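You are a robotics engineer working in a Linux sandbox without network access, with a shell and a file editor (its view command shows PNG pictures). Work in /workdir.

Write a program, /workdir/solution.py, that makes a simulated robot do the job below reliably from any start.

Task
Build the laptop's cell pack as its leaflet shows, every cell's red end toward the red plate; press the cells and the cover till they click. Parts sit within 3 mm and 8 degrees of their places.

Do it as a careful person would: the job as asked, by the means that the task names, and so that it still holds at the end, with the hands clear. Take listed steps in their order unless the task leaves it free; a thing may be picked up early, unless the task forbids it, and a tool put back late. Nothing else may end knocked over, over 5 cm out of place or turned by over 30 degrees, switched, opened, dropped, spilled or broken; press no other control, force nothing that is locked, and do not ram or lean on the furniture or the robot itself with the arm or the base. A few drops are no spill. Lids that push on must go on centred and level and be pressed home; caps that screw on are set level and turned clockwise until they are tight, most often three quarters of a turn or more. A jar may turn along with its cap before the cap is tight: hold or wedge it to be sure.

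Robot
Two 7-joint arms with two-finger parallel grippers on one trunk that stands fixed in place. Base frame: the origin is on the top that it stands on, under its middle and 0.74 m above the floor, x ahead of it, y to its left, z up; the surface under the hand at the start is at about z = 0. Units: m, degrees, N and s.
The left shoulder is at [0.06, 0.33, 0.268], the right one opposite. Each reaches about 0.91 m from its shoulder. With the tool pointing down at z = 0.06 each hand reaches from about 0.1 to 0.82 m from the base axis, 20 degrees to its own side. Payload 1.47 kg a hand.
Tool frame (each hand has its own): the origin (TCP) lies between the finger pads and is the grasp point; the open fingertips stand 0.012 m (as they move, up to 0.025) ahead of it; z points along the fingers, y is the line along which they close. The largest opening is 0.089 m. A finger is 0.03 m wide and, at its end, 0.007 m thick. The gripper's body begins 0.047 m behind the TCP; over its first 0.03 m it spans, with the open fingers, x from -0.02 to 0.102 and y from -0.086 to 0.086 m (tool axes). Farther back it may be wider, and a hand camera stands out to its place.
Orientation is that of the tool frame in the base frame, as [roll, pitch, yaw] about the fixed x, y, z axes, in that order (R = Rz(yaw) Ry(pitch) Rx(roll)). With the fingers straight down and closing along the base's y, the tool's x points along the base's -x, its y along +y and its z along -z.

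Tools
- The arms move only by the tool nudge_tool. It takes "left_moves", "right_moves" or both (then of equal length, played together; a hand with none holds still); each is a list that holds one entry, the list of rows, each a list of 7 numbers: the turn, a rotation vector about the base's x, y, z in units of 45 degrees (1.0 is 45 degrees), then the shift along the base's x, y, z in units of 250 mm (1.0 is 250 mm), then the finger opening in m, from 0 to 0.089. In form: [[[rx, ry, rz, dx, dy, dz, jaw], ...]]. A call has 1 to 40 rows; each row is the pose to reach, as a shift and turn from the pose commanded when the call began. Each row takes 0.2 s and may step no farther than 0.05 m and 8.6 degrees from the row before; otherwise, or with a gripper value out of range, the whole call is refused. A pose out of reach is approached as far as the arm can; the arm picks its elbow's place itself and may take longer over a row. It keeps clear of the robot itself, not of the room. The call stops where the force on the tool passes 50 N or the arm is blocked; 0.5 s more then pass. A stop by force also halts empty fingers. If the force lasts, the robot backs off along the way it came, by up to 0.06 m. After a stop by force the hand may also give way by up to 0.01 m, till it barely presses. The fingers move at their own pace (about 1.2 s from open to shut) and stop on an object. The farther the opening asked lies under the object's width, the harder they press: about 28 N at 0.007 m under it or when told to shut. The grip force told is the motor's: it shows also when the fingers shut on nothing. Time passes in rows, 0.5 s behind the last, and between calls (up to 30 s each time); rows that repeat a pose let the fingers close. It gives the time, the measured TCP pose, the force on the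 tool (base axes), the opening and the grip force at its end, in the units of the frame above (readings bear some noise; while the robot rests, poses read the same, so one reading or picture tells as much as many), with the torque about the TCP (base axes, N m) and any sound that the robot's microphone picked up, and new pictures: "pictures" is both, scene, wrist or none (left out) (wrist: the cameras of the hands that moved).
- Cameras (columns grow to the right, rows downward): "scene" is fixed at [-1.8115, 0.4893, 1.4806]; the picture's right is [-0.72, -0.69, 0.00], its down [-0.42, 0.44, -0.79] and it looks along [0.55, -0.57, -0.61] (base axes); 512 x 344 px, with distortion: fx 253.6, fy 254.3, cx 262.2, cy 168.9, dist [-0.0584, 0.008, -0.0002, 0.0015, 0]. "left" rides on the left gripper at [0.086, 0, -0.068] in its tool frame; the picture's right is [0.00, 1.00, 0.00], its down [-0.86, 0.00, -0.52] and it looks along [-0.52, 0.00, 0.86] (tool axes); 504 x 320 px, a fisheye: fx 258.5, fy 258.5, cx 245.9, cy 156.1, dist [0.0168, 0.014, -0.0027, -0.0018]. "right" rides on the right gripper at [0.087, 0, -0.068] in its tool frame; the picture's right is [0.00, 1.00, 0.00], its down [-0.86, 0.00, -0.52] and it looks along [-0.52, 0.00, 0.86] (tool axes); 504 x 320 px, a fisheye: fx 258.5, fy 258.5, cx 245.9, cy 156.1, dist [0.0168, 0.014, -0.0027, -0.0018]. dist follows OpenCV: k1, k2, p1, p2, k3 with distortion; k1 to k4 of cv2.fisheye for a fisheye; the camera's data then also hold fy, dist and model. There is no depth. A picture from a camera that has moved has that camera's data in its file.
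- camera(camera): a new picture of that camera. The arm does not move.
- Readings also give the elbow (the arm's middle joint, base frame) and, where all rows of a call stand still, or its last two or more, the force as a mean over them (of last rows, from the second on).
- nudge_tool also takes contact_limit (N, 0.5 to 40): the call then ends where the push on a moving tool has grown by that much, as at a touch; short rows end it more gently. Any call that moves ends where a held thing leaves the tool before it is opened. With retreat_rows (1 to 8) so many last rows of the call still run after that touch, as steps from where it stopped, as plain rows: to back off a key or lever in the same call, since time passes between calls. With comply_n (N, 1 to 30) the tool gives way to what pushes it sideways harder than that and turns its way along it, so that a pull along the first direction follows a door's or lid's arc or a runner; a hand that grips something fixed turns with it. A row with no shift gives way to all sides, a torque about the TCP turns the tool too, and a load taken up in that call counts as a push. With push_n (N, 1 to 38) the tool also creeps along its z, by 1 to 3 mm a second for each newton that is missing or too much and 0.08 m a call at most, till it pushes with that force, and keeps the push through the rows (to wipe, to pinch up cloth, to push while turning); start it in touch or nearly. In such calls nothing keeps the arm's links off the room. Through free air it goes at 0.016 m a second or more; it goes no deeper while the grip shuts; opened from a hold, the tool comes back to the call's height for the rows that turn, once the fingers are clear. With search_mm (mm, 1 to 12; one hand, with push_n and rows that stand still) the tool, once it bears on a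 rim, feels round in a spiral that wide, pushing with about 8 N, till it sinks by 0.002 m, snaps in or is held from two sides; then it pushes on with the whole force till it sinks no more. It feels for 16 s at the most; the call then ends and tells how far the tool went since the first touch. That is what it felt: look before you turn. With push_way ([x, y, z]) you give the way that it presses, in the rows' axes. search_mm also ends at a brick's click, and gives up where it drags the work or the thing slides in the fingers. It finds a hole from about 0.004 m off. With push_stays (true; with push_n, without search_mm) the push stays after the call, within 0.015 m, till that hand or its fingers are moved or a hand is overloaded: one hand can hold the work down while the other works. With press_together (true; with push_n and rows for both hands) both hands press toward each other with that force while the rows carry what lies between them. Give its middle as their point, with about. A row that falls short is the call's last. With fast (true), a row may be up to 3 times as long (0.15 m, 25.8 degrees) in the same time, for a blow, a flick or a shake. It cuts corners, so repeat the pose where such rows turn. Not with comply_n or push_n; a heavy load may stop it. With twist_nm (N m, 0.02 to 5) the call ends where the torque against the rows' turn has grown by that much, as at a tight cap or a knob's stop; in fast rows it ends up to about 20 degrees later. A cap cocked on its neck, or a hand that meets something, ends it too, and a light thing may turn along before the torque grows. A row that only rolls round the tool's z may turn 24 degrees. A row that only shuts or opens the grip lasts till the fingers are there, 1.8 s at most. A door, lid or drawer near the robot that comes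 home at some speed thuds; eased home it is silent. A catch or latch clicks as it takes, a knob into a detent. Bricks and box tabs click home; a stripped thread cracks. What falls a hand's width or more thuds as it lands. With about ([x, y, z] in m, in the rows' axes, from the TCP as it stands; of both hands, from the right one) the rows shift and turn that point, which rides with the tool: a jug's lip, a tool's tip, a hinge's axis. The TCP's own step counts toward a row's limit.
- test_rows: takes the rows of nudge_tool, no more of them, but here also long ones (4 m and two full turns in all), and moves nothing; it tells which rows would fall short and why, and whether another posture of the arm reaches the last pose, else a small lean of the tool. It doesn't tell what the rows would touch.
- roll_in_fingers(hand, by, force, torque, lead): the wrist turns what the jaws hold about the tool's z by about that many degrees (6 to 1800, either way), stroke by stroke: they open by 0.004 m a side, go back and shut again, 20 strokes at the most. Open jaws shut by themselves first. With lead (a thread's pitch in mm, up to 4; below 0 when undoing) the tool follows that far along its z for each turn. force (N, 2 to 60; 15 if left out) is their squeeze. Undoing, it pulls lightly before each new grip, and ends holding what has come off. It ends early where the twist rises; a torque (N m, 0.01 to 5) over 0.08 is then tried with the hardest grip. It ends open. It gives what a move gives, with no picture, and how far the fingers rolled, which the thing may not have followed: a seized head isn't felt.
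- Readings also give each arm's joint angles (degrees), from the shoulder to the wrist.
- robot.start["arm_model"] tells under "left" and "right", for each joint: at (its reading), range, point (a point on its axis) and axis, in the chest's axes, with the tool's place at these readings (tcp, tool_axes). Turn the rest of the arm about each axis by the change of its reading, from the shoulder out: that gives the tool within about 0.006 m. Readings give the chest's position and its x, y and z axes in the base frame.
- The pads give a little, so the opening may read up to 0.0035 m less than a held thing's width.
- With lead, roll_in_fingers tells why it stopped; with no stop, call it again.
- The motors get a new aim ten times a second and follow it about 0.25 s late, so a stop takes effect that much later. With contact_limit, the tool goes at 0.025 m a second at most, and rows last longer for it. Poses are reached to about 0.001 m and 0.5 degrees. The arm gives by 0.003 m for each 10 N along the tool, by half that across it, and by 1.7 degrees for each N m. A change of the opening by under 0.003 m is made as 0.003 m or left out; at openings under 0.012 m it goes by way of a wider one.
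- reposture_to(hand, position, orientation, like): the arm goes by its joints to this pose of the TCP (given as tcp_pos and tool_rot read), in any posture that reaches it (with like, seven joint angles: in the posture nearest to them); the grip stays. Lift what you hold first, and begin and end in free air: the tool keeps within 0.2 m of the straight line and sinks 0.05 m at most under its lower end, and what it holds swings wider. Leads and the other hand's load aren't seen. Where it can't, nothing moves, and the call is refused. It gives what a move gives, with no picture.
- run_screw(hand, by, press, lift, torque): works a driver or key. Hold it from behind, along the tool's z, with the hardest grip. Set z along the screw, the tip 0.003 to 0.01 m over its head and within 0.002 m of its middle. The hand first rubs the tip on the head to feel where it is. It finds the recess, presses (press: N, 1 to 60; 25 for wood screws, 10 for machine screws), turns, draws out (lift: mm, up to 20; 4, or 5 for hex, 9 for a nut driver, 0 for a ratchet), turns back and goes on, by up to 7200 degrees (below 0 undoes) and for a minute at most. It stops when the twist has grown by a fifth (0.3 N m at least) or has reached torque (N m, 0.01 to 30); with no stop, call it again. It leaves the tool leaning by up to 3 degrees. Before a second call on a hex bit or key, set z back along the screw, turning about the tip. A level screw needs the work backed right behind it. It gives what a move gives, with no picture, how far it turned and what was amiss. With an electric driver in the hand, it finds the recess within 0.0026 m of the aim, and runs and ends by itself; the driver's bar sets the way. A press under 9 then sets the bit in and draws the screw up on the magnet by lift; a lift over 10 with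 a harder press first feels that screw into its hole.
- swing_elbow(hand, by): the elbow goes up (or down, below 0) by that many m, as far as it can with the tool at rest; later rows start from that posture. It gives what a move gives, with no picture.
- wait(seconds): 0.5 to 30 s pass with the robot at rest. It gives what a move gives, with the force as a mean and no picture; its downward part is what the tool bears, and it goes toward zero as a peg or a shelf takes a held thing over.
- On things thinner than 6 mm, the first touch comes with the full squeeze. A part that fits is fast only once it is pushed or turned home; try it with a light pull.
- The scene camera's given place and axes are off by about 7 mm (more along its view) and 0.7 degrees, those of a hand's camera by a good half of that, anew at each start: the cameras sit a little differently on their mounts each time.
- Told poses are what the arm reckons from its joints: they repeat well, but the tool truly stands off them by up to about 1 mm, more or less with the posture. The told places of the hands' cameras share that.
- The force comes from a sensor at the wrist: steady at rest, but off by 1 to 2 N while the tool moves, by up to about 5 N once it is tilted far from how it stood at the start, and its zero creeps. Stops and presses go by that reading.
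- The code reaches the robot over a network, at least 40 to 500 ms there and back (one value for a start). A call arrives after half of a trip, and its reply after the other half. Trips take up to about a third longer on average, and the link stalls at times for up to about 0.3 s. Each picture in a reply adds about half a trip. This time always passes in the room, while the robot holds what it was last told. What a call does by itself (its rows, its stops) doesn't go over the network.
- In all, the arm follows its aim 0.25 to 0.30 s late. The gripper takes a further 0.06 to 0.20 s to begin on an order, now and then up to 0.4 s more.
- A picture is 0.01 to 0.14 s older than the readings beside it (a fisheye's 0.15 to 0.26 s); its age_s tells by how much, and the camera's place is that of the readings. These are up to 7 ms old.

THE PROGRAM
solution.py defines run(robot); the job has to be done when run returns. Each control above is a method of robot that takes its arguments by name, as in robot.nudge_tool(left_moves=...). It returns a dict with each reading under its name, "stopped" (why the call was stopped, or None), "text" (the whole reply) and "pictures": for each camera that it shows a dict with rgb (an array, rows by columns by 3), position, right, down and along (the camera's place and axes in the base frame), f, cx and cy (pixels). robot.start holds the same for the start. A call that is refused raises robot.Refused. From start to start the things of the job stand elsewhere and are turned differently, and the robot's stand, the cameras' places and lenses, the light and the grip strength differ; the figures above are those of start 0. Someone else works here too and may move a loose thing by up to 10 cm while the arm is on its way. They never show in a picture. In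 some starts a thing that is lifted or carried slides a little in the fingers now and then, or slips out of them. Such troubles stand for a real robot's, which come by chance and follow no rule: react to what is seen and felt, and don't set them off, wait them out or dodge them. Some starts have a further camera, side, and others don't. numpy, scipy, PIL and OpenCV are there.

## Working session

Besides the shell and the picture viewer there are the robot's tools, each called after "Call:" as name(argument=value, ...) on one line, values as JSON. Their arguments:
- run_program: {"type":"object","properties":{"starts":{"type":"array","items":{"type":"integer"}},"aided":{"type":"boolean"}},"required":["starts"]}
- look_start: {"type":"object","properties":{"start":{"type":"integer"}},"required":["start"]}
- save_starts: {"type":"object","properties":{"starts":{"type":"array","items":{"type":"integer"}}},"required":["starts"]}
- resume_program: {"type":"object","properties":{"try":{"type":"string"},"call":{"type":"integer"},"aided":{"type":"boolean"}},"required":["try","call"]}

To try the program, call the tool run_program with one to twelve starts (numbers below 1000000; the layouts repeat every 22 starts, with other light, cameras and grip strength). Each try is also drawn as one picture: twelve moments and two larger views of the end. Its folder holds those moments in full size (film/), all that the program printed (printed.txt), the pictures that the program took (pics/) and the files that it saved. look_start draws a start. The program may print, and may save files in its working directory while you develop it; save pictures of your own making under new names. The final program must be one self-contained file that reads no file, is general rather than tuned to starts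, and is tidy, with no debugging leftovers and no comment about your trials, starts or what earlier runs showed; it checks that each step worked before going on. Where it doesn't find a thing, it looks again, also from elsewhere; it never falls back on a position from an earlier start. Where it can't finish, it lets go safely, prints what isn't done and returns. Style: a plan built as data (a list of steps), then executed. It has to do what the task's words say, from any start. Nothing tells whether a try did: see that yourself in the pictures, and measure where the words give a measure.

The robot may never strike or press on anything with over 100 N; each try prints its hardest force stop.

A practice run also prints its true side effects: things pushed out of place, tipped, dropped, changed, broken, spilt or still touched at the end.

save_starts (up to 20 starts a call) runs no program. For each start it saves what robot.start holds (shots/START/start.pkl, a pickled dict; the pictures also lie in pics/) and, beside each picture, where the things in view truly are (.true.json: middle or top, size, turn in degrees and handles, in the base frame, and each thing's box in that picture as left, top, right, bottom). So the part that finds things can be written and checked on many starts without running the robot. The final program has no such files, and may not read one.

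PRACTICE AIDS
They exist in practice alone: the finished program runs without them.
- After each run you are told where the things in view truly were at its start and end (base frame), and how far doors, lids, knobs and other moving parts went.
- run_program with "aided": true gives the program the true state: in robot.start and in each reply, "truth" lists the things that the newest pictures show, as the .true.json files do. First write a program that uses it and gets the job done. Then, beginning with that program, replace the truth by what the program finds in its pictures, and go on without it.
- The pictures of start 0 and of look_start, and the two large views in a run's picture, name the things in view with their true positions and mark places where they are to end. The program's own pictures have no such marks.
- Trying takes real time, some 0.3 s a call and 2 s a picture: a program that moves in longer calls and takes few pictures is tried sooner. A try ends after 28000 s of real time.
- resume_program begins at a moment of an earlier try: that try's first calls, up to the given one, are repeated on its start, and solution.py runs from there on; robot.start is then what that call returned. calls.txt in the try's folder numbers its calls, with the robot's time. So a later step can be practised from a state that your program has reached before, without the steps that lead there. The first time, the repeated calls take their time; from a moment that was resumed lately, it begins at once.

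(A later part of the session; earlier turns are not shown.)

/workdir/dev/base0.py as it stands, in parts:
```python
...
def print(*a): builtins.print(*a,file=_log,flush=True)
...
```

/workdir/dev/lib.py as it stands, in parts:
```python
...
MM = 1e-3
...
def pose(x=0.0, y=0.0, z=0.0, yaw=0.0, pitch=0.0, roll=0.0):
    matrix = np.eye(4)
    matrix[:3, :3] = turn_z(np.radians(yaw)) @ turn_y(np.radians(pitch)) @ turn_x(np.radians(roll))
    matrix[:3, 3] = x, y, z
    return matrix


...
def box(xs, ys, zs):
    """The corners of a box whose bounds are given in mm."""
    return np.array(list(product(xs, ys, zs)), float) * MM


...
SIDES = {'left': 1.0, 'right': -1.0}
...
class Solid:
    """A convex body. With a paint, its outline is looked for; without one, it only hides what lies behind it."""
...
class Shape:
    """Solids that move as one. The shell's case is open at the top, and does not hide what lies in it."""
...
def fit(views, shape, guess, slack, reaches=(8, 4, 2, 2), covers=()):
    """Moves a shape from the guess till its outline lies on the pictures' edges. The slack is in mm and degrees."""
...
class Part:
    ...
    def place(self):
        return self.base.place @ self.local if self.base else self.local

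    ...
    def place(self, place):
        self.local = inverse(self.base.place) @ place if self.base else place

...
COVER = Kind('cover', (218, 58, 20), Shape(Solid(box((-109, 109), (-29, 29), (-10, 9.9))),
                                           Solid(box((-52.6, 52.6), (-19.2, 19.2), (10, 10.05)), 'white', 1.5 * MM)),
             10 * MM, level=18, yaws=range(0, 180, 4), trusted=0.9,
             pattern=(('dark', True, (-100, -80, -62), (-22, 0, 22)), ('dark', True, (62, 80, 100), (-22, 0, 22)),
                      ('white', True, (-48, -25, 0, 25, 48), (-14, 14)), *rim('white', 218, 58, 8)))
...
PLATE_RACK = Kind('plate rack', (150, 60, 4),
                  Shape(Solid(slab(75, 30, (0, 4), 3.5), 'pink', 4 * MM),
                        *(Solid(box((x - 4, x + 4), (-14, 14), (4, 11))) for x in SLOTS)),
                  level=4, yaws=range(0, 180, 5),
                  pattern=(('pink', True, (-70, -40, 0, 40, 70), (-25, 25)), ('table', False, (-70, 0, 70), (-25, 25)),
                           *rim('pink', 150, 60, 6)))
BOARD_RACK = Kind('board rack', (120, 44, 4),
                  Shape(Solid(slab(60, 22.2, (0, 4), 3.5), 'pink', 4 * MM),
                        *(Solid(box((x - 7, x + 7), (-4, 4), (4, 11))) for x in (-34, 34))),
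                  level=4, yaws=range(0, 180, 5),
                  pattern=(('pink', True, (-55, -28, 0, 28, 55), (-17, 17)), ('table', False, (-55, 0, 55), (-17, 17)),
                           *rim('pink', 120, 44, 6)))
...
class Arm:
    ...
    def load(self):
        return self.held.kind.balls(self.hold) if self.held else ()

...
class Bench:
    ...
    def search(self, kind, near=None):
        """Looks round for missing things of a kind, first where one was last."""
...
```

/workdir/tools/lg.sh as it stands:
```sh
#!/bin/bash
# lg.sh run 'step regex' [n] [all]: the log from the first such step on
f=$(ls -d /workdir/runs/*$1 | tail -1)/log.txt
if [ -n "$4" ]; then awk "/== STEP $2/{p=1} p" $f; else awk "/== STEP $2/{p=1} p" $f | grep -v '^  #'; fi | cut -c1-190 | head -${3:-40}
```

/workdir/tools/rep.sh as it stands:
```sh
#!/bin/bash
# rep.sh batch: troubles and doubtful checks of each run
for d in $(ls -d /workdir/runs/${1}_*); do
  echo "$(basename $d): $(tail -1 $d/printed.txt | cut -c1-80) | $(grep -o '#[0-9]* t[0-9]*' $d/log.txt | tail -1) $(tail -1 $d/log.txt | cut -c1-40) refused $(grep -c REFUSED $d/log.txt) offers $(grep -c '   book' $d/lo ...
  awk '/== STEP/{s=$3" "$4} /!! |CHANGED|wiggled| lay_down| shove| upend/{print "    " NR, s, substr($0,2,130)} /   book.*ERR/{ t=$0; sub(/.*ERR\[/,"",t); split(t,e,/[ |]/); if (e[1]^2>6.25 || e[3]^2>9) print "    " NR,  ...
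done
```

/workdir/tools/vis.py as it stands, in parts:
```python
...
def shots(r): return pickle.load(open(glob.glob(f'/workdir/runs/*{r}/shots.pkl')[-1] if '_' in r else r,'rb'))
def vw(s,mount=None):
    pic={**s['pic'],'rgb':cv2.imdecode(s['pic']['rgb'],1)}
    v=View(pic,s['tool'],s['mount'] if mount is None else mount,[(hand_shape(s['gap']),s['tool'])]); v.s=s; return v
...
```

```bash
cd /workdir; tools/rep.sh 045 30 | grep -v 'STOP\|has slipped'; tools/lg.sh 045_start18 cover 200 all | grep -A200 ' insert' | cut -c1-150 | sed -n 6,75p
```

```text
045_start15: The pack is built. | #455 t960 cpu 64 refused 0 offers 14
    197 second white ! move : the left hand was stopped in row 3 (left hand): the held thing left the tool; the commanded pose is now the me
    216 second white ! stray white plate leaning (215.2 -29.9 13.3|-7.7) t30 raw z13.3 ERR[ 0.21 -3.95  2.3 ] tilt0
    231 second white lay_down
    252 second white ! stray white plate standing (423.5 -41.0 8.8|82.7) t0 raw z8.9 ERR[-0.5  -0.02 -0.2 ] tilt0
    382 cell 2 ! move : the right hand was stopped in row 2 (right hand): the held thing left the tool; the commanded pose is now the 
    490 cell 4 ! travel : the right arm was stopped on its way: stopped (right hand): the held thing left the tool; the commanded pose
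    513 cell 4 ! move : the right hand was stopped in row 2 (right hand): the held thing left the tool; the commanded pose is now the 
045_start16: The pack is built. | #373 t710 cpu 56 refused 0 offers 12
    469 cell 6 ! take : the fingers do not get down beside the cell
045_start18: The pack is built. | #488 t778 cpu 71 refused 3 offers 24
    259 cell 1 ! take : the cell has moved
    327 cell 2  book cell ERR[-1.0 0.2 3.5|0.4] tilt1
    464 cell 5  book cell ERR[-2.0 0.1 4.9|-0.3] tilt1
    471 cell 5  book cell ERR[-1.8 -0.3 4.5|-0.3] tilt3
    476 cell 5   hold cell CHANGED [-0.8 0.0 -0.3|p-0.3 y0.0] 0.53 0.40 0.38 0.12 0.15 0.04
    478 cell 5  book cell ERR[-3.1 0.1 5.4|0.3] tilt3
    485 cell 5  book cell ERR[-2.4 -0.3 5.2|-0.2] tilt3
    492 cell 5  book cell ERR[-2.9 -0.3 5.6|0.8] tilt5
    499 cell 5  book cell ERR[-3.5 0.6 5.4|0.8] tilt6
    506 cell 5  book cell ERR[-3.2 0.5 5.6|0.3] tilt7
    511 cell 5   hold cell CHANGED [-0.8 -0.0 0.3|p-2.1 y0.0] 0.59 0.09 0.46 0.11 0.13 0.04
    513 cell 5  book cell ERR[-3.5 0.4 6.1|0.8] tilt9
    518 cell 5   hold cell CHANGED [-0.1 0.0 -0.0|p-1.4 y0.0] 0.50 0.08 0.49 0.11 0.12 0.05
    520 cell 5  book cell ERR[-4.2 0.0 6.9|0.8] tilt9
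    524 cell 5 ! insert : the cell does not go in
    528 cell 5 lay_down
    602 cell 6   hold cell CHANGED [0.7 -0.0 -0.5|p-2.4 y-0.0] 0.75 0.98
    678 cover cpu ! press_home : there was no click
    699 cover cpu ! press_home : there was no click
045_start19: The pack is built. | #432 t809 cpu 74 refused 9 offers 12
    350 cell 3 ! take : the cell is not where it was
    397 cell 4 ! travel : the left arm finds no free way
    398 cell 4 ! travel : the left arm finds no free way
    483 cell 6 ! move : the right hand falls short
    492 cell 6 ! move : the right hand falls short
    508 cell 6 ! move : the left hand falls short
    511 cell 6 ! move : the left hand falls short
    514 cell 6 ! move : the left hand falls short
    515 cell 6 ! travel : the left arm does not get to its posture
    529 cell 6 ! move : the left hand falls short
    544 cell 6 ! move : the left hand was stopped in row 2 (left hand): the held thing left the tool; the commanded pose is now the me
045_start20: The pack is built. | #365 t646 cpu 45 refused 0 offers 14
045_start21: The pack is built. | #389 t771 cpu 57 refused 0 offers 15
    399 cell 4 ! travel : the left arm does not get to its posture
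    441 cell 5 ! travel : the left arm finds no free way
045_start34: The pack is built. | #520 t1091 cpu 83 refused 0 offers 13
    134 black plate ! move : the left hand was stopped in row 3 (left hand): the held thing left the tool; the commanded pose is now the me
    219 second white ! move : the left hand was stopped in row 4 (left hand): the held thing left the tool; the commanded pose is now the me
    238 second white ! stray white plate leaning (348.6 253.2 16.7|-178.1) t42 raw z16.7 ERR[-0.35  5.23  2.69] tilt0
    252 second white lay_down
    255 second white ! travel : the left arm was stopped on its way: stopped (left hand): the held thing left the tool; the commanded pose i
    274 second white ! stray white plate lying (347.1 230.0 6.5|12.1) t6 raw z6.8 ERR[ 0.05  0.02 -0.53] tilt90
    289 second white lay_down
    310 second white ! stray white plate lying (149.4 78.2 1.4|91.0) t0 raw z2.2 ERR[ 0.41  0.22 -0.6 ] tilt90
    328 second white upend
    334 second white lay_down
    357 second white ! stray white plate standing (129.5 -66.9 8.8|-89.2) t0 raw z8.5 
    573 cell 4 ! move : the right hand was stopped in row 1 (right hand): the held thing left the tool; the commanded pose is now the 
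    667 cell 6 ! travel : the left arm does not get to its posture
  #429 t696 nud r d[0. 0. 0.] r0.0 n1 PIC98 -> [260.5 322.1 103. ] g58.3 F[-0.5 -1.2 -0.4]  
   hold cover  [0.0 0.0 0.0|p-0.0 y-0.0] 1.00 1.00
  #430 t697 nud r d[  0.5    0.56 -35.  ] r0.7 n4 PIC99 -> [260.9 322.7  68.2] g58.3 F[-0.3 -1.5 -0.7]  
   hold cover  [0.0 0.0 0.0|p0.0 y-0.0] 1.00 1.00
   book cover ERR[-0.8 -0.1 -0.1|0.3] tilt0
  #431 t698 nud r d[  0.    0.  -17.5] r0.0 n4 -> [260.7 322.2  50.2] g58.3 F[-0.1 -1.2 -1.1]  
  #432 t702 nud r d[  0.    0.  -19.5] r0.0 n13 lim3 -> [261.2 323.4  33.4] g58.3 F[-1.3 -1.   0.3]  STOP stopped in row 13 (right hand): the force on
  #433 t703 nud r d[0. 0. 0.] r0.0 n1 -> [261.4 323.   32.9] g68.3 F[-0.9 -1.1 -0.3]  
  #434 t704 nud r d[ 0.  0. 15.] r0.0 n3 -> [261.1 322.6  48.7] g68.3 F[-0.3 -0.9 -0.5]  
 press_home
  #435 t705 nud r d[ 0.   0.  51.3] r0.0 n2 -> [260.9 322.4 100. ] g68.3 F[-0.5 -1.3 -0.6]  
  #436 t706 rep r J[ 68  37   5  89   5  35 -23] off 0 -> [261.2 334.  123.5] g68.3 F[-0.3 -0.9 -0.7]  
   over right (-5.7 -0.0 53.7|180.0) lean 20
  #437 t708 nud r d[  0.   0. -40.] r0.0 n4 PIC100 -> [261.5 334.3  83.8] g68.3 F[-0.4 -1.5 -0.4]  
  #438 t708 nud r d[ 0.29  0.54 -5.  ] r0.2 n1 -> [261.7 334.6  78.4] g68.3 F[-0.2 -1.  -0.7]  
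  #439 t710 nud r d[0. 0. 0.] r0.0 n1 -> [261.7 334.6  78.4] g0.0 F[-0.3 -1.1 -0.5]  
  #440 t714 nud r d[  0.   0. -29.] r0.0 n15 lim3 -> [261.5 334.9  54. ] g0.0 F[-0.2 -1.2  0.2]  STOP stopped in row 15 (right hand): the force on the
  #441 t715 nud r d[ 0.   0.  -1.8] r0.0 n3 -> [261.6 335.1  53.9] g0.0 F[-0.3 -1.9  2.4]  
  #442 t716 nud r d[ 0.   0.  -1.8] r0.0 n3 -> [261.6 335.3  53.8] g0.0 F[-0.8 -2.8  3.8]  
  #443 t718 nud r d[ 0.   0.  -1.8] r0.0 n3 -> [261.5 335.4  53.7] g0.0 F[-0.6 -2.8  5.9]  
  #444 t719 nud r d[ 0.   0.  -1.8] r0.0 n3 -> [261.5 335.8  53.5] g0.0 F[-1.2 -4.   8.6]  
  #445 t720 nud r d[ 0.   0.  -1.8] r0.0 n3 -> [261.6 336.2  53.5] g0.0 F[-1.2 -5.   9.9]  
  #446 t721 nud r d[ 0.   0.  -1.8] r0.0 n3 -> [261.9 336.4  53.3] g0.0 F[-2.  -6.5 12.6]  
  #447 t722 nud r d[ 0.   0.  -1.8] r0.0 n3 -> [262.1 336.7  53.2] g0.0 F[-2.2 -5.8 14.4]  
  #448 t724 nud r d[ 0.   0.  -1.8] r0.0 n3 -> [262.2 337.2  52.9] g0.0 F[-2.6 -7.2 17. ]  
  #449 t725 nud r d[ 0.   0.  -1.8] r0.0 n3 -> [262.3 337.5  52.9] g0.0 F[-2.1 -6.3 17.6]  
  #450 t726 nud r d[ 0.   0.  -1.8] r0.0 n3 -> [262.7 338.1  53.1] g0.0 F[-2.6 -7.8 20.2]  
  #451 t728 nud r d[ 1.2  3.2 27.1] r0.6 n6 -> [262.9 338.2  63.5] g0.0 F[-0.5 -1.4 -0.6]  
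  #452 t729 nud r d[ 0.   0.  36.5] r0.0 n2 -> [262.7 338.5  99.1] g0.0 F[-0.3 -1.3 -0.6]  
!! TROUBLE in press_home : there was no click
== STEP cover cpu 71
 press_home
  #453 t730 rep r J[ 67  38   6  88   4  35 -22] off 1 -> [261.5 334.3 122.9] g0.0 F[-0.5 -1.5 -0.1]  
   over right (-5.7 -0.0 53.7|180.0) lean 20
  #454 t731 nud r d[  0.     0.   -39.95] r0.0 n4 PIC101 -> [261.1 334.6  83.8] g0.0 F[-0.4 -1.2 -0.4]  
  #455 t732 nud r d[ 0.79  2.58 -5.  ] r0.0 n1 -> [261.6 337.9  79.4] g0.0 F[-0.2 -1.1 -0.7]  
  #456 t733 nud r d[0. 0. 0.] r0.0 n1 -> [261.6 337.7  79. ] g0.0 F[-0.3 -1.  -0.7]  
  #457 t737 nud r d[  0.     0.   -29.05] r0.0 n15 lim3 -> [262.3 338.2  53.8] g0.0 F[-0.4 -1.1  0.4]  STOP stopped in row 15 (right hand): the force 
  #458 t738 nud r d[ 0.   0.  -1.8] r0.0 n3 -> [262.  337.8  53.7] g0.0 F[ 0.1 -1.1  2.4]  
  #459 t739 nud r d[ 0.   0.  -1.8] r0.0 n3 -> [262.2 338.3  53.6] g0.0 F[-0.5 -1.8  3.7]  
  #460 t740 nud r d[ 0.   0.  -1.8] r0.0 n3 -> [262.4 338.4  53.5] g0.0 F[-0.7 -1.6  5.6]  
  #461 t742 nud r d[ 0.   0.  -1.8] r0.0 n3 -> [262.4 338.8  53.5] g0.0 F[-0.9 -4.1  8.6]  
  #462 t743 nud r d[ 0.   0.  -1.8] r0.0 n3 -> [262.5 339.   53.4] g0.0 F[-1.7 -4.1 10.1]  
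  #463 t744 nud r d[ 0.   0.  -1.8] r0.0 n3 -> [262.5 339.2  53.3] g0.0 F[-1.  -4.8 12.1]  
  #464 t745 nud r d[ 0.   0.  -1.8] r0.0 n3 -> [262.7 339.5  53.1] g0.0 F[-1.9 -5.4 14.2]  
  #465 t746 nud r d[ 0.   0.  -1.8] r0.0 n3 -> [262.9 339.9  53. ] g0.0 F[-2.5 -7.1 17.1]  
  #466 t748 nud r d[ 0.   0.  -1.8] r0.0 n3 -> [262.9 340.2  53.1] g0.0 F[-2.1 -6.1 17.6]  
  #467 t749 nud r d[ 0.   0.  -1.8] r0.0 n3 -> [263.1 340.7  53. ] g0.0 F[-2.5 -7.7 20. ]  
  #468 t751 nud r d[ 0.8  2.5 27.2] r0.6 n6 -> [263.2 340.1  63. ] g0.0 F[-0.8 -1.5 -0.7]  
  #469 t752 nud r d[ 0.  0. 37.] r0.0 n2 -> [263.3 339.9  99.8] g0.0 F[-0.1 -0.9 -0.3]  
!! TROUBLE in press_home : there was no click
== STEP cover cpu 71
 press_home
  #470 t753 rep r J[ 66  38   7  87   3  36 -22] off 1 -> [262.9 337.2 123.6] g0.0 F[-0.3 -1.1 -0.6]  
   over right (-5.7 -0.0 53.7|180.0) lean 20
  #471 t754 nud r d[ -0.   0. -40.] r0.0 n4 PIC102 -> [262.6 337.2  83.3] g0.0 F[-0.7 -1.4 -0.6]  
  #472 t755 nud r d[ 0.84  2.57 -5.  ] r0.1 n1 -> [262.9 340.   78.6] g0.0 F[-0.6 -1.5 -0.2]  
  #473 t756 nud r d[0. 0. 0.] r0.0 n1 -> [262.9 339.8  78.7] g0.0 F[-0.6 -1.5 -0.5]  
  #474 t759 nud r d[  0.   0. -29.] r0.0 n15 lim3 -> [263.3 339.8  53.9] g0.0 F[-0.5 -1.2  0.3]  STOP stopped in row 15 (right hand): the force on the
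  #475 t760 nud r d[ 0.   0.  -1.8] r0.0 n3 -> [263.5 340.2  53.8] g0.0 F[-0.6 -1.7  2.2]  
  #476 t762 nud r d[ 0.   0.  -1.8] r0.0 n3 -> [263.4 340.2  53.8] g0.0 F[-0.5 -1.4  3.2]  
  #477 t763 nud r d[ 0.   0.  -1.8] r0.0 n3 -> [263.5 341.   53.5] g0.0 F[-1.  -2.6  5.6]  
  #478 t764 nud r d[ 0.   0.  -1.8] r0.0 n3 -> [263.6 341.2  53.4] g0.0 F[-1.5 -4.4  8.4]  
  #479 t765 nud r d[ 0.   0.  -1.8] r0.0 n3 -> [263.7 341.5  53.2] g0.0 F[-2.1 -6.6 11.2]  
  #480 t766 nud r d[ 0.   0.  -1.8] r0.0 n3 -> [263.7 341.4  53.2] g0.0 F[-1.4 -5.7 12. ]  
  #481 t768 nud r d[ 0.   0.  -1.8] r0.0 n3 -> [263.7 341.5  53.1] g0.0 F[-3.1 -9.8 15.8]  
  #482 t769 nud r d[ 0.   0.  -1.8] r0.0 n3 -> [263.7 341.5  53. ] g0.0 F[-3.  -9.5 17.6]  
  #483 t770 nud r d[ 0.   0.  -1.8] r0.0 n3 -> [263.7 341.5  53. ] g0.0 F[ -3.  -10.5  19.1]  
  #484 t771 nud r d[ 0.   0.  -1.8] r0.0 n3 -> [263.7 341.2  52.2] g0.0 F[ -3.5 -12.1  21.3] snap 
  #485 t773 nud r d[ 0.4  1.4 26.3] r0.2 n6 -> [263.7 341.   62.4] g0.0 F[-0.4 -1.5 -0.8]  
```

```bash
cd /workdir; python3 - <<'EOF'
import glob,re,numpy as np
for f in sorted(glob.glob('runs/0[2-4]*/log.txt')):
    step='';prev=None;out={'cell':[],'cover':[]};n=0
    for l in open(f):
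        if '== STEP' in l: step=l.split()[2]
        m=re.search(r'F\[(.*?)\]',l)
        if m:
            F=np.array(m[1].split(),float); n=n+1 if 'd[ 0.   0.  -1.8]' in l else 0
            if 'snap' in l and step in out: out[step].append('%.0f/%d'%(prev[2],n))
            prev=F
    if out['cell'] and out['cover']: print(f[5:16],' '.join(out['cell']),'|',*out['cover'])
EOF
tools/lg.sh 045_start19 'cell 6' 75 all | cut -c1-175
```

```text
021_start3/ 12/0 5/0 9/0 13/0 15/0 8/0 | 19/0
021_start8/ 3/0 3/0 9/0 7/0 11/0 3/0 | 19/0
026_start0/ -0/0 7/3 -0/0 8/3 7/3 7/3 | 11/4
026_start10 12/4 6/3 8/3 17/7 6/3 10/4 | 21/7
026_start13 10/5 16/8 6/2 15/6 10/3 -0/0 | 22/12
026_start4/ 15/7 5/2 16/4 11/5 16/8 10/3 | 12/7
026_start5/ 6/2 16/4 7/3 -0/1 10/4 11/4 | 15/6
026_start7/ 0/1 16/4 12/4 9/3 11/4 0/0 | 20/7
030_start1/ 10/3 16/4 8/3 8/3 -0/0 9/3 | 10/4
030_start11 14/5 11/4 7/3 5/2 11/3 6/2 | 20/5
030_start2/ 5/3 9/5 15/4 7/4 5/2 10/3 | 12/7
030_start9/ 9/3 17/6 11/4 9/4 -0/0 11/4 | 15/5
031_start14 0/0 9/3 0/0 12/4 0/0 12/4 | 12/4
031_start24 3/2 11/3 11/3 8/4 7/2 12/3 | 12/7
031_start28 16/7 16/8 10/3 14/6 -0/0 6/2 | 18/9
045_start15 9/4 16/5 8/3 6/3 8/3 7/3 | 15/5
045_start16 -0/0 9/3 6/3 8/3 13/4 10/3 | 18/5
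045_start18 0/0 9/3 6/2 15/7 6/2 9/3 | 19/10
045_start19 12/5 13/5 12/4 -0/0 -0/0 14/4 | 20/7
045_start20 10/4 10/4 16/5 15/6 5/2 0/0 | 20/6
045_start21 10/3 15/5 16/4 11/4 12/4 -1/0 | 17/6
045_start34 9/4 10/4 8/3 1/0 15/6 13/4 | 18/7
== STEP cell 6 cpu 57
 take cell (157.8 -307.6 9.2|-106.1) right grasp (-9.4 10.0 25.9|-0.0) lean 20 18 open 27 cost 8.4 4.5 ['0.6']
  #310 t602 rep l J[-110  -59   14   98   22  138  125] off 1 -> [194.7 368.4 522.7] g88.6 F[ 0.2 -0.9 -0.4]  
  #311 t604 rep l J[-62 -45  18 103  14 120 125] off 1 -> [253.3 381.8 499.8] g88.6 F[-0.1 -0.9  0.1]  
  #312 t609 rep r J[ 65 -54 -49 169 -31  87 162] off 5 -> [ 170.4 -301.4  105.3] g0.0 F[-0.2  0.   0.2]  
  #313 t610 nud r d[0. 0. 0.] r0.0 n1 -> [ 170.6 -301.3  105.3] g26.6 F[-0.4 -0.1  0.2]  
  #314 t611 nud r d[0. 0. 0.] r0.0 n1 PIC76 -> [ 170.6 -301.3  105.3] g26.6 F[-0.2  0.1  0.2]  
   track cell True (158.8 -307.9 9.2|-106.1) p-0.0 ERR[0.3 -1.2 0.2|-0.1] tilt0 0.82 1.00
  #315 t612 nud r d[  0.98  -0.35 -38.  ] r0.0 n4 PIC77 -> [ 170.5 -301.2  103.3] g26.6 F[0.  0.2 0.1]  
!! TROUBLE in move : the right hand falls short
== STEP cell 6 cpu 59
 take cell (158.8 -307.9 9.2|-106.1) right grasp (-9.4 10.0 25.9|-180.0) lean -20 -18 open 27 cost 8.4 4.7 ['0.7']
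  #316 t617 rep r J[ 65 -60 -52 162 -30  88  45] off 4 -> [ 214.7 -286.6  141.1] g26.6 F[-0.6 -0.1  0.1]  
  #317 t619 rep r J[ 70 -60 -55 168 -36  91 -13] off 3 -> [ 171.7 -301.   105.1] g26.6 F[-0.4 -0.1  0.1]  
  #318 t620 nud r d[0. 0. 0.] r0.0 n1 -> [ 171.9 -301.   105.2] g26.6 F[-0.5 -0.1  0.2]  
  #319 t621 nud r d[0. 0. 0.] r0.0 n1 PIC77 -> [ 171.8 -301.   105.2] g26.6 F[-0.5 -0.1  0.1]  
   track cell True (158.8 -307.5 9.2|-106.1) p-0.0 ERR[-0.1 -1.3 0.2|-0.1] tilt0 0.92 0.92
  #320 t622 nud r d[ -0.04   0.37 -38.  ] r0.0 n4 PIC78 -> [ 171.7 -301.5  102.1] g26.6 F[-0.1  0.   0.1]  
!! TROUBLE in move : the right hand falls short
== STEP cell 6 cpu 60
 take cell (158.8 -307.5 9.2|-106.1) left grasp (-9.4 10.0 25.9|-0.0) lean 20 18 open 27 cost 8.4 5.2 ['1.4']
  #321 t627 rep r J[ 58 -51 -47 128 -35 106 -16] off 4 -> [ 325.3 -428.2  294.9] g26.6 F[-0.4 -0.2 -0.1]  
  #322 t629 rep r J[ 51 -46 -41  88 -36 125 -15] off 3 -> [ 286.3 -556.6  499.8] g26.6 F[-0.4 -0.1 -0.4]  
  #323 t632 rep l J[-31 -24  17  99  16 103  81] off 1 -> [398.6 326.6 468.5] g88.6 F[-0.1 -0.6 -0.1]  
  #324 t634 rep l J[-4 -3 20 96 18 86 37] off 2 -> [488.1 131.7 388.1] g88.6 F[ 0.1 -0.7  0.2]  
  #325 t636 rep l J[26 18 20 92 19 68 -6] off 1 -> [ 417.7 -124.8  266.2] g88.6 F[ 0.5 -0.7  0.4]  
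#326 reposture_to REFUSED it found no way there; nothing moved [ 58.  39.  19.  89.  21.  51. -51.]
  #327 t638 rep l J[ 41  29  21  91  19  60 -28] off 1 -> [ 312.6 -231.3  189.5] g88.6 F[ 0.5 -0.4  0.3]  
#328 reposture_to REFUSED it found no way there; nothing moved [ 58.  39.  19.  89.  21.  51. -51.]
  #329 t639 rep l J[ 48  34  21  90  19  55 -38] off 1 -> [ 246.1 -271.6  148. ] g88.6 F[ 0.3 -0.5  0.1]  
#330 reposture_to REFUSED it found no way there; nothing moved [ 58.  39.  19.  89.  21.  51. -51.]
  #331 t640 rep l J[ 52  37  21  89  19  53 -44] off 1 -> [ 209.3 -288.2  127.1] g88.6 F[ 0.3 -0.8  0. ]  
#332 reposture_to REFUSED it found no way there; nothing moved [ 58.  39.  19.  89.  21.  51. -51.]
  #333 t642 nud l d[-38.2  -13.2  -21.83] r7.9 n3 -> [ 174.5 -299.5  106.9] g88.6 F[ 0.2 -0.5  0.3]  
!! TROUBLE in move : the left hand falls short
#334 reposture_to REFUSED it found no way there; nothing moved [ 58.  39.  19.  89.  21.  51. -51.]
  #335 t644 nud l d[-2.74 -1.07 -1.15] r0.6 n1 -> [ 174.4 -299.6  107. ] g88.6 F[ 0.4 -0.5  0.3]  
!! TROUBLE in move : the left hand falls short
#336 reposture_to REFUSED it found no way there; nothing moved [ 58.  39.  19.  89.  21.  51. -51.]
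  #337 t645 nud l d[-2.64 -0.97 -1.25] r0.6 n1 -> [ 174.3 -299.6  107. ] g88.6 F[ 0.3 -0.6  0.2]  
!! TROUBLE in move : the left hand falls short
!! TROUBLE in travel : the left arm does not get to its posture
== STEP cell 6 cpu 63
 take cell (158.8 -307.5 9.2|-106.1) left grasp (-9.4 10.0 25.9|-180.0) lean -20 -18 open 27 cost 8.4 4.9 ['1.6']
  #338 t649 rep l J[53 35 15 86 27 48 28] off 0 -> [ 268.8 -314.9  169.3] g88.6 F[ 0.4 -0.4  0.3]  
#339 reposture_to REFUSED it found no way there; nothing moved [ 64.  38.  10.  88.  27.  52. 126.]
  #340 t651 rep l J[59 37 13 88 27 50 77] off 0 -> [ 219.5 -310.5  136.1] g88.6 F[ 0.1 -0.6  0.3]  
#341 reposture_to REFUSED it found no way there; nothing moved [ 64.  38.  10.  88.  27.  52. 126.]
  #342 t653 rep l J[ 61  37  12  88  27  51 101] off 1 -> [ 194.6 -305.8  120.3] g88.6 F[ 0.3 -0.6  0.3]  
#343 reposture_to REFUSED it found no way there; nothing moved [ 64.  38.  10.  88.  27.  52. 126.]
  #344 t655 nud l d[-24.17   5.23 -15.22] r23.7 n3 -> [ 173.8 -301.   106.4] g88.6 F[ 0.4 -0.6  0.2]  
  #345 t656 nud l d[0. 0. 0.] r0.0 n1 -> [ 173.4 -301.3  106.8] g26.3 F[ 0.1 -0.4  0.2]  
  #346 t658 nud l d[0. 0. 0.] r0.0 n1 PIC78 -> [ 173.4 -301.3  106.8] g26.3 F[ 0.2 -0.5  0.4]  
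   track cell True (158.6 -308.4 9.2|-106.1) p-0.0 ERR[0.7 -1.2 0.2|-0.1] tilt0 0.91 0.91
  #347 t659 nud l d[ -2.26  -0.84 -39.05] r2.6 n4 PIC79 -> [ 173.2 -301.7   98.2] g26.3 F[ 0.2 -0.5  0.2]  
!! TROUBLE in move : the left hand falls short
== STEP cell 6 cpu 64
 take cell (158.6 -308.4 9.2|-106.1) left grasp (-29.4 10.0 25.9|-180.0) lean -20 -18 open 27 cost 14.0 8.4 ['1.4']
  #348 t663 rep l J[ 65  35   8  93  30  52 123] off 1 -> [ 176.1 -282.3  104.8] g26.3 F[ 0.3 -0.5  0.1]  
  #349 t664 nud l d[0. 0. 0.] r0.0 n1 -> [ 176.1 -282.6  104.8] g26.3 F[ 0.4 -0.5  0.1]  
  #350 t665 nud l d[0. 0. 0.] r0.0 n1 PIC79 -> [ 176.1 -282.5  104.8] g26.3 F[ 0.5 -0.7  0. ]  
   track cell True (158.8 -308.2 9.2|-106.0) p-0.0 ERR[0.5 -1.1 0.2|-0.0] tilt0 0.91 0.91
  #351 t666 nud l d[  0.11   0.21 -38.  ] r0.1 n4 PIC80 -> [ 175.6 -282.1   67. ] g26.3 F[ 0.3 -0.3  0.2]  
   track cell True (158.8 -308.3 9.2|-106.2) p-0.0 ERR[0.6 -1.1 0.2|-0.2] tilt0 0.92 0.92
  #352 t668 nud l d[  0.31  -0.13 -12.  ] r0.1 n1 -> [ 176.1 -282.7   54.7] g26.3 F[ 0.2 -0.6  0.1]  
  #353 t670 nud l d[  0.   0. -20.] r0.0 n7 lim4 -> [ 176.2 -282.8   34.6] g26.3 F[ 0.3 -0.5  0.2]  
  #354 t671 nud l d[0. 0. 0.] r0.0 n1 -> [ 176.5 -282.9   35.8] g17.6 F[ 0.3 -0.3  2. ]  
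  #355 t673 nud l d[-0.11 -0.07 15.75] r0.2 n4 -> [ 176.3 -282.4   50.6] g17.3 F[ 0.1 -0.3 -0.4]  
  #356 t674 nud l d[ 0.11  0.07 54.25] r0.2 n2 -> [ 176.3 -282.1   76.9] g7.2 F[ 0.1 -0.4  0.2]  STOP stopped in row 2 (left hand): the held thing left the tool; the commanded
!! STOP 356 stopped in row 2 (left hand): the held thing left the tool; the commanded pose is now the measured one
!! TROUBLE in move : the left hand was stopped in row 2 (left hand): the held thing left the tool; the commanded pose is now the measured one
  #357 t675 nud l d[0. 0. 0.] r0.0 n1 -> [ 176.5 -282.6   77.4] g7.2 F[ 0.3 -0.4  0.1]  
  #358 t676 nud l d[0. 0. 0.] r0.0 n1 -> [ 176.4 -282.6   77.3] g23.0 F[ 0.4 -0.4  0.2]  
  #359 t677 nud l d[ 0.   0.  22.7] r0.0 n1 -> [ 176.4 -282.4  100. ] g23.0 F[ 0.6 -0.5  0.3]  
 recover
```

```bash
cd /workdir; tools/lg.sh 045_start18 'cell 5' 36 all | cut -c1-175; cat tools/vis.py | head -50
```

```text
== STEP cell 5 cpu 53
 take cell (317.4 719.3 9.2|-26.8) left grasp (0.0 0.0 20.5|180.0) lean -0 0 open 36 cost 0.0 0.7 ['4.0']
  #285 t491 rep r J[ 85   6 -20  89   0  84 152] off 2 -> [272.4 135.3 356.5] g0.0 F[-0.7 -0.6 -0.4]  
  #286 t492 rep r J[ 82 -24 -24  92 -10 110 147] off 7 -> [ 285.8 -103.6  498.9] g0.0 F[-0.8 -0.6 -0.7]  
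  #287 t494 rep l J[-21 -17 -34 126  -9  68   9] off 2 -> [273.8 671.6 259.7] g0.0 F[ 0.4 -0.4  0.1]  
  #288 t497 rep l J[-24  12 -34 128  10  42  90] off 2 -> [317.  719.5  99.3] g0.0 F[ 0.5 -0.4  0. ]  
  #289 t498 nud l d[0. 0. 0.] r0.0 n1 -> [316.9 719.5  99.3] g35.9 F[ 0.3 -0.3 -0.1]  
  #290 t499 nud l d[0. 0. 0.] r0.0 n1 PIC72 -> [316.9 719.5  99.4] g35.9 F[ 0.3 -0.4  0. ]  
   track cell True (315.1 719.1 12.2|-26.7) p0.8 ERR[-1.3 0.6 3.2|-0.7] tilt0 0.89 0.96
  #291 t501 nud l d[ -2.    -0.36 -35.03] r0.8 n4 PIC73 -> [315.1 719.1  64.9] g35.9 F[ 0.1 -0.1  0. ]  
   track cell True (315.0 719.3 12.6|-26.7) p1.0 ERR[-1.6 0.7 3.6|-0.7] tilt0 0.90 0.95
  #292 t501 nud l d[ -0.08   0.21 -11.53] r0.2 n1 -> [315.5 719.   53.1] g35.9 F[ 0.7 -0.5  0. ]  
  #293 t503 nud l d[  0.   0. -20.] r0.0 n7 lim4 -> [315.3 718.8  33.5] g35.9 F[ 0.3 -0.2  0.1]  
  #294 t505 nud l d[0. 0. 0.] r0.0 n1 -> [315.3 718.8  33.4] g18.1 F[ 0.1 -0.4 -0.1]  
  #295 t506 nud l d[ 0.01 -0.36 15.26] r0.1 n4 -> [315.3 718.9  49. ] g18.1 F[ 0.3 -0.2 -0.4]  
  #296 t507 nud l d[-0.01  0.36 54.74] r0.1 n2 -> [315.  718.5 103.7] g18.1 F[ 0.5 -0.5 -0.5]  
 insert
  #297 t509 rep l J[  4  -4 -40 136  39  17  63] off 2 -> [493.8 637.6 212.9] g18.1 F[ 0.5 -0.1 -0.2]  
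  #298 t510 rep l J[ 30 -18 -45 144  68  -8  36] off 3 -> [520.6 546.5 256.7] g18.1 F[ 0.4 -0.1 -0.2]  
#299 reposture_to REFUSED it found no way there; nothing moved [ 59. -34. -52. 151. 100. -35.   7.]
  #300 t512 rep l J[ 40 -25 -45 148  83 -20  24] off 4 -> [494.2 497.7 233.9] g18.1 F[ 0.2 -0.8  0.1]  
  #301 t513 rep l J[ 56 -32 -50 151 103 -33   5] off 3 -> [442.2 438.7 185.7] g18.1 F[0.4 0.4 0.1]  
  #302 t514 rep l J[ 86 -47 -59 159 134 -60 -25] off 2 -> [246.4 329.3 116.1] g18.1 F[ 0.4 -0.4 -0.5]  
  #303 t515 nud l d[0. 0. 0.] r0.0 n1 PIC74 -> [246.6 329.3 116.2] g18.1 F[ 0.3 -0.3 -0.5]  
   hold cell  [-0.0 -0.0 0.0|p-0.0 y0.0] 0.87 0.87
   track shell True (261.6 329.4 0.0|-90.5) p-0.0 ERR[-0.4 0.6 0.0|-0.5] tilt0 0.73
  #304 t517 nud l d[  1.62   0.3  -35.  ] r0.7 n4 PIC75 -> [248.  329.8  81.7] g18.1 F[ 0.3 -0.4 -0.5]  
   hold cell  [0.0 0.0 0.0|p0.0 y-0.0] 0.55 0.43 0.43 0.12 0.20 0.04
   track shell True (262.0 329.2 0.0|-90.5) p-0.0 ERR[-0.2 1.0 0.0|-0.5] tilt0 0.61 0.44 0.41
   book cell ERR[-2.0 0.1 4.9|-0.3] tilt1
  #305 t519 nud l d[  0.39  -0.26 -28.17] r0.0 n4 -> [249.4 329.1  54.1] g18.1 F[0.  0.1 1.9]  
  #306 t520 nud l d[ 0.    0.   -7.27] r0.0 n5 lim2 -> [249.3 329.2  53.6] g18.1 F[ 0.3 -0.2  0.1]  STOP stopped in row 2 (left hand): the force on the tool changed by as much
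  #307 t521 nud l d[ 0.    0.   27.53] r0.0 n2 -> [248.6 329.6  81.6] g18.1 F[ 0.5  0.1 -0.6]  
  #308 t522 nud l d[0. 0. 0.] r0.0 n1 PIC76 -> [248.6 329.6  81.3] g18.1 F[ 0.4 -0.1 -0.5]  
   hold cell  [0.0 0.0 0.0|p0.0 y-0.0] 0.47 0.37 0.38 0.12 0.09 0.04
   track shell True (261.8 329.4 0.0|-90.4) p-0.0 ERR[-0.5 0.8 0.0|-0.4] tilt0 0.63
import sys; sys.path.insert(0,'/workdir/dev')
from lib import *
import pickle,glob,time
np.set_printoptions(precision=2,suppress=True,linewidth=170)
def tool_of(p,r):
    m=np.eye(4); m[:3,:3]=Rotation.from_euler('xyz',r,degrees=True).as_matrix(); m[:3,3]=p; return m
def he_mount(x):
    m=CAMERA_MOUNT@small_move([0,0,0,*x[3:6]]); m[:3,3]+=np.array(x[:3])*MM; return m
def ps(m): return '(%.1f %.1f %.1f|%.1f)' % (*m[:3, 3] * 1e3, heading(m))
def shots(r): return pickle.load(open(glob.glob(f'/workdir/runs/*{r}/shots.pkl')[-1] if '_' in r else r,'rb'))
def vw(s,mount=None):
    pic={**s['pic'],'rgb':cv2.imdecode(s['pic']['rgb'],1)}
    v=View(pic,s['tool'],s['mount'] if mount is None else mount,[(hand_shape(s['gap']),s['tool'])]); v.s=s; return v
def tpose(t): return pose(*t['centre'],yaw=t['yaw'])
def img(view,k=1,g=.7):
    return cv2.resize((255*np.clip(view.rgb[...,::-1]/255,0,1)**g).astype(np.uint8),None,fx=k,fy=k,interpolation=cv2.INTER_CUBIC if k>=1 else cv2.INTER_AREA)
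def draw(view,items,k=2,crop=None,g=.7,rot=True):
    im=img(view,k,g); allp=[]
    for shape,place,covers in items:
        e=find_edges(view,shape,place,2,covers); px=view.pixels(carried(place,e.points)); m=e.misses(place); allp.append(px)
        for p,c,d in zip(px,e.clear,m):
            cv2.circle(im,tuple(int(round(v*16)) for v in (p+.5)*k-.5),14,(0,255,255) if c and abs(d)<1 else (255,0,255),-1,cv2.LINE_AA,4)
    if crop:
        p=np.vstack(allp); c=(p.min(0)+p.max(0))/2*k if len(p) else np.zeros(2)
        im=cv2.getRectSubPix(im,crop,(float(round(c[0])),float(round(c[1]))))
    return im[::-1,::-1].copy() if rot else im
def grid(ims,cols,f='/workdir/tmp/m.png'):
    h=max(i.shape[0] for i in ims); w=max(i.shape[1] for i in ims); M=np.zeros((-(-len(ims)//cols)*h,cols*w,3),np.uint8)
    for k,i in enumerate(ims): M[k//cols*h:k//cols*h+i.shape[0],k%cols*w:k%cols*w+i.shape[1]]=i
    cv2.imwrite(f,M)
def label(im,t):
    im=np.ascontiguousarray(im); cv2.putText(im,t,(3,14),0,.45,(0,0,0),3); cv2.putText(im,t,(3,14),0,.45,(255,255,255),1); return im
```

```bash
cd /workdir; grep calibrated runs/045*/log.txt | cut -c1-150; python3 - <<'EOF'
import glob,json,numpy as np,collections
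d=collections.defaultdict(set)
for f in glob.glob('shots/*/pics/*.true.json')+glob.glob('shots/*/*.true.json'):
    j=json.load(open(f)); ts=j['things'] if isinstance(j,dict) else j
    for t in ts:
        if 'lithium' in t['name']:
            c=t.get('centre') or t.get('middle'); d[int(f.split('/')[1])].add((round(c[0],3),round(c[1],3)))
r=sorted((min(np.hypot(x-.06,y-.33),np.hypot(x-.06,y+.33)),s,x,y) for s in d for x,y in d[s])
print(len(d),len(r)); print([('%.3f'%a,s,x,y) for a,s,x,y in r[:12]])
r=sorted((np.hypot(x+.03,y),s,x,y) for s in d for x,y in d[s]); print([('%.3f'%a,s,x,y) for a,s,x,y in r[:6]])
EOF
```

```text
runs/045_start15/log.txt:   calibrated left shell True [ 2.1  -4.03 -3.11] [ 0.16 -0.08 -0.23] (218.0 9.8 0.0|82.3) 0.76 0.77 0.76 0.94 0.88
runs/045_start15/log.txt:   calibrated right shell True [0.31 0.07 2.42] [-0.42  0.23 -0.36] (217.8 9.7 0.0|82.6) 0.84 0.90 0.83 0.97 0.93
runs/045_start16/log.txt:   calibrated left shell True [-0.71  1.49 -1.74] [-0.18 -0.28 -0.04] (161.4 14.7 0.0|-47.3) 0.83 0.88 0.84 0.98 0.92
runs/045_start16/log.txt:   calibrated right shell True [-2.58 -0.09 -3.93] [-0.3  -0.44 -0.02] (162.1 14.1 0.0|-47.8) 0.81 0.88 0.88 0.96 0.91
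runs/045_start18/log.txt:   calibrated left cover True [ 1.23  0.56 -7.12] [ 0.08 -0.4  -0.08] (352.1 327.8 10.0|-91.5) 1.00 1.00 1.00 1.00 1.00
runs/045_start18/log.txt:   calibrated right board rack True [-0.66 -2.01  3.65] [ 0.19  0.09 -0.33] (365.2 103.1 0.0|81.8) 1.00 1.00 1.00 0.99 1.00
runs/045_start19/log.txt:   calibrated left shell True [ 0.61 -1.24 -4.05] [-0.33 -0.46 -0.13] (264.7 -128.9 0.0|-87.8) 0.85 0.87 0.83 0.97 0.90
runs/045_start19/log.txt:   calibrated right shell True [ 5.27 -3.1  -5.62] [ 0.23 -0.31  0.21] (265.2 -129.1 0.0|-87.8) 0.83 0.88 0.92 0.90 0.94
runs/045_start20/log.txt:   calibrated left shell True [ 0.59  1.95 -0.13] [-0.11 -0.62  0.1 ] (211.8 -87.6 0.0|-108.0) 0.85 0.88 0.85 0.97 0.95
runs/045_start20/log.txt:   calibrated right shell True [-1.07 -0.84 -0.48] [-0.16  0.17 -0.54] (212.1 -87.7 0.0|-107.9) 0.84 0.86 0.83 0.95 0.96
runs/045_start21/log.txt:   calibrated left shell True [-0.54  4.58  4.97] [-0.09 -0.03  0.36] (243.3 -74.4 0.0|102.6) 0.81 0.85 0.87 0.98 0.94
runs/045_start21/log.txt:   calibrated right shell True [-1.45 -2.32 -2.8 ] [-0.2  -0.65 -0.13] (243.5 -74.2 0.0|102.9) 0.84 0.88 0.83 0.98 0.86
runs/045_start34/log.txt:   calibrated left shell True [-2.87 -0.16  2.27] [ 0.11  0.15 -0.21] (267.1 -82.7 0.0|-88.9) 0.89 0.89 0.85 0.98 0.95
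runs/045_start34/log.txt:   calibrated right shell True [-0.52 -3.53 -3.74] [-0.6  -0.27 -0.27] (266.5 -83.2 0.0|-89.0) 0.80 0.89 0.89 0.88 0.91
24 144
[('0.096', 0, 0.119, -0.254), ('0.096', 22, 0.119, -0.254), ('0.102', 19, 0.16, -0.308), ('0.109', 21, 0.116, -0.236), ('0.113', 18, 0.173, 0.331), ('0.118', 11, 0.144, 0.247), ('0.119', 0, 0.091, -0.215), ('0.119', 22, 0.091, -0.215), ('0.123', 7, 0.148, -0.244), ('0.125', 20, 0.072, -0.206), ('0.131', 14, 0.115, -0.211), ('0.132', 7, 0.149, 0.232)]
[('0.124', 8, 0.09, 0.032), ('0.129', 7, 0.091, -0.045), ('0.137', 4, 0.106, 0.013), ('0.161', 18, 0.131, 0.005), ('0.175', 19, 0.12, 0.091), ('0.177', 11, 0.147, -0.001)]
```

```bash
cd /workdir; cat > tools/t10.py <<'EOF'
# z bias of free fits of flat things, in pictures of cameras calibrated on the shell
from t6 import *
import re
def gather(name,tags,runs):
    out=[]
    for d in runs:
        r=d.split('/')[-1]; log=open(d+'/log.txt').read()
        ok=[h for h in SIDES if f'calibrated {h} shell True' in log]
        try: S=shots(r)
        except Exception: continue
        n=0
        for s in S:
            t=[t for t in s['truth'] if name in t['name'] and 'centre' in t and t['tilt']<1]
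            if t and s['hand'] in ok and not s['held'] and s['tag'] not in ('','cal') and s['tool'][2,3]<.125 and np.linalg.norm(s['tool'][:2,3]-t[0]['centre'][:2])<.05 and t[0]['centre'][2]<.011 and n<3:
                out.append((vw(s),t[0])); n+=1
    return out
def bias(data,shape,z):
    e=[]
    for v,t in data:
        f=max((fit([v],shape,pose(*t['centre'][:2],z,t['yaw']+a),(10,10,10,0,0,10)) for a in (0,)),key=lambda f:f.match)
        if f.match>.75: e.append((f.place[2,3]-z)*1e3)
    return '%d: %.1f +- %.1f'%(len(e),np.median(e),np.std(e))
if __name__=='__main__':
    runs=glob.glob('/workdir/runs/04[345]*')+glob.glob('/workdir/runs/03[01]*')
    D=gather('cover',0,runs)
    def cover(l=109,w=29,top=9.9,ll=52.6,lw=19.2): return Shape(Solid(box((-l,l),(-w,w),(-10,top))),Solid(box((-ll,ll),(-lw,lw),(top+.1,top+.15)),'white',1.5*MM))
    print('now',bias(D,COVER.shape,.01))
    print('top 8',bias(D,cover(top=8),.01))
    print('label smaller',bias(D,cover(ll=52,lw=19),.01))
    print('label smaller',bias(D,cover(ll=51.5,lw=18.8),.01))
    for nm,k in (('board rack',BOARD_RACK),('plate rack',PLATE_RACK)):
        print(nm,bias(gather(nm,0,runs),k.shape,0.))
EOF
python3 tools/t10.py; grep -h 'calibrated.* cover True' runs/*/log.txt | wc -l;  grep -h 'calibrated.* True' runs/0[34]*/log.txt | awk '{print $3}' | sort | uniq -c
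```

```text
now 33: -1.7 +- 0.5
top 8 33: 0.2 +- 0.5
label smaller 33: -0.1 +- 0.4
label smaller 33: 1.0 +- 0.4
board rack 24: 0.7 +- 0.4
plate rack 42: 0.8 +- 0.5
18
     13 board
     12 cover
      4 plate
     67 shell
```

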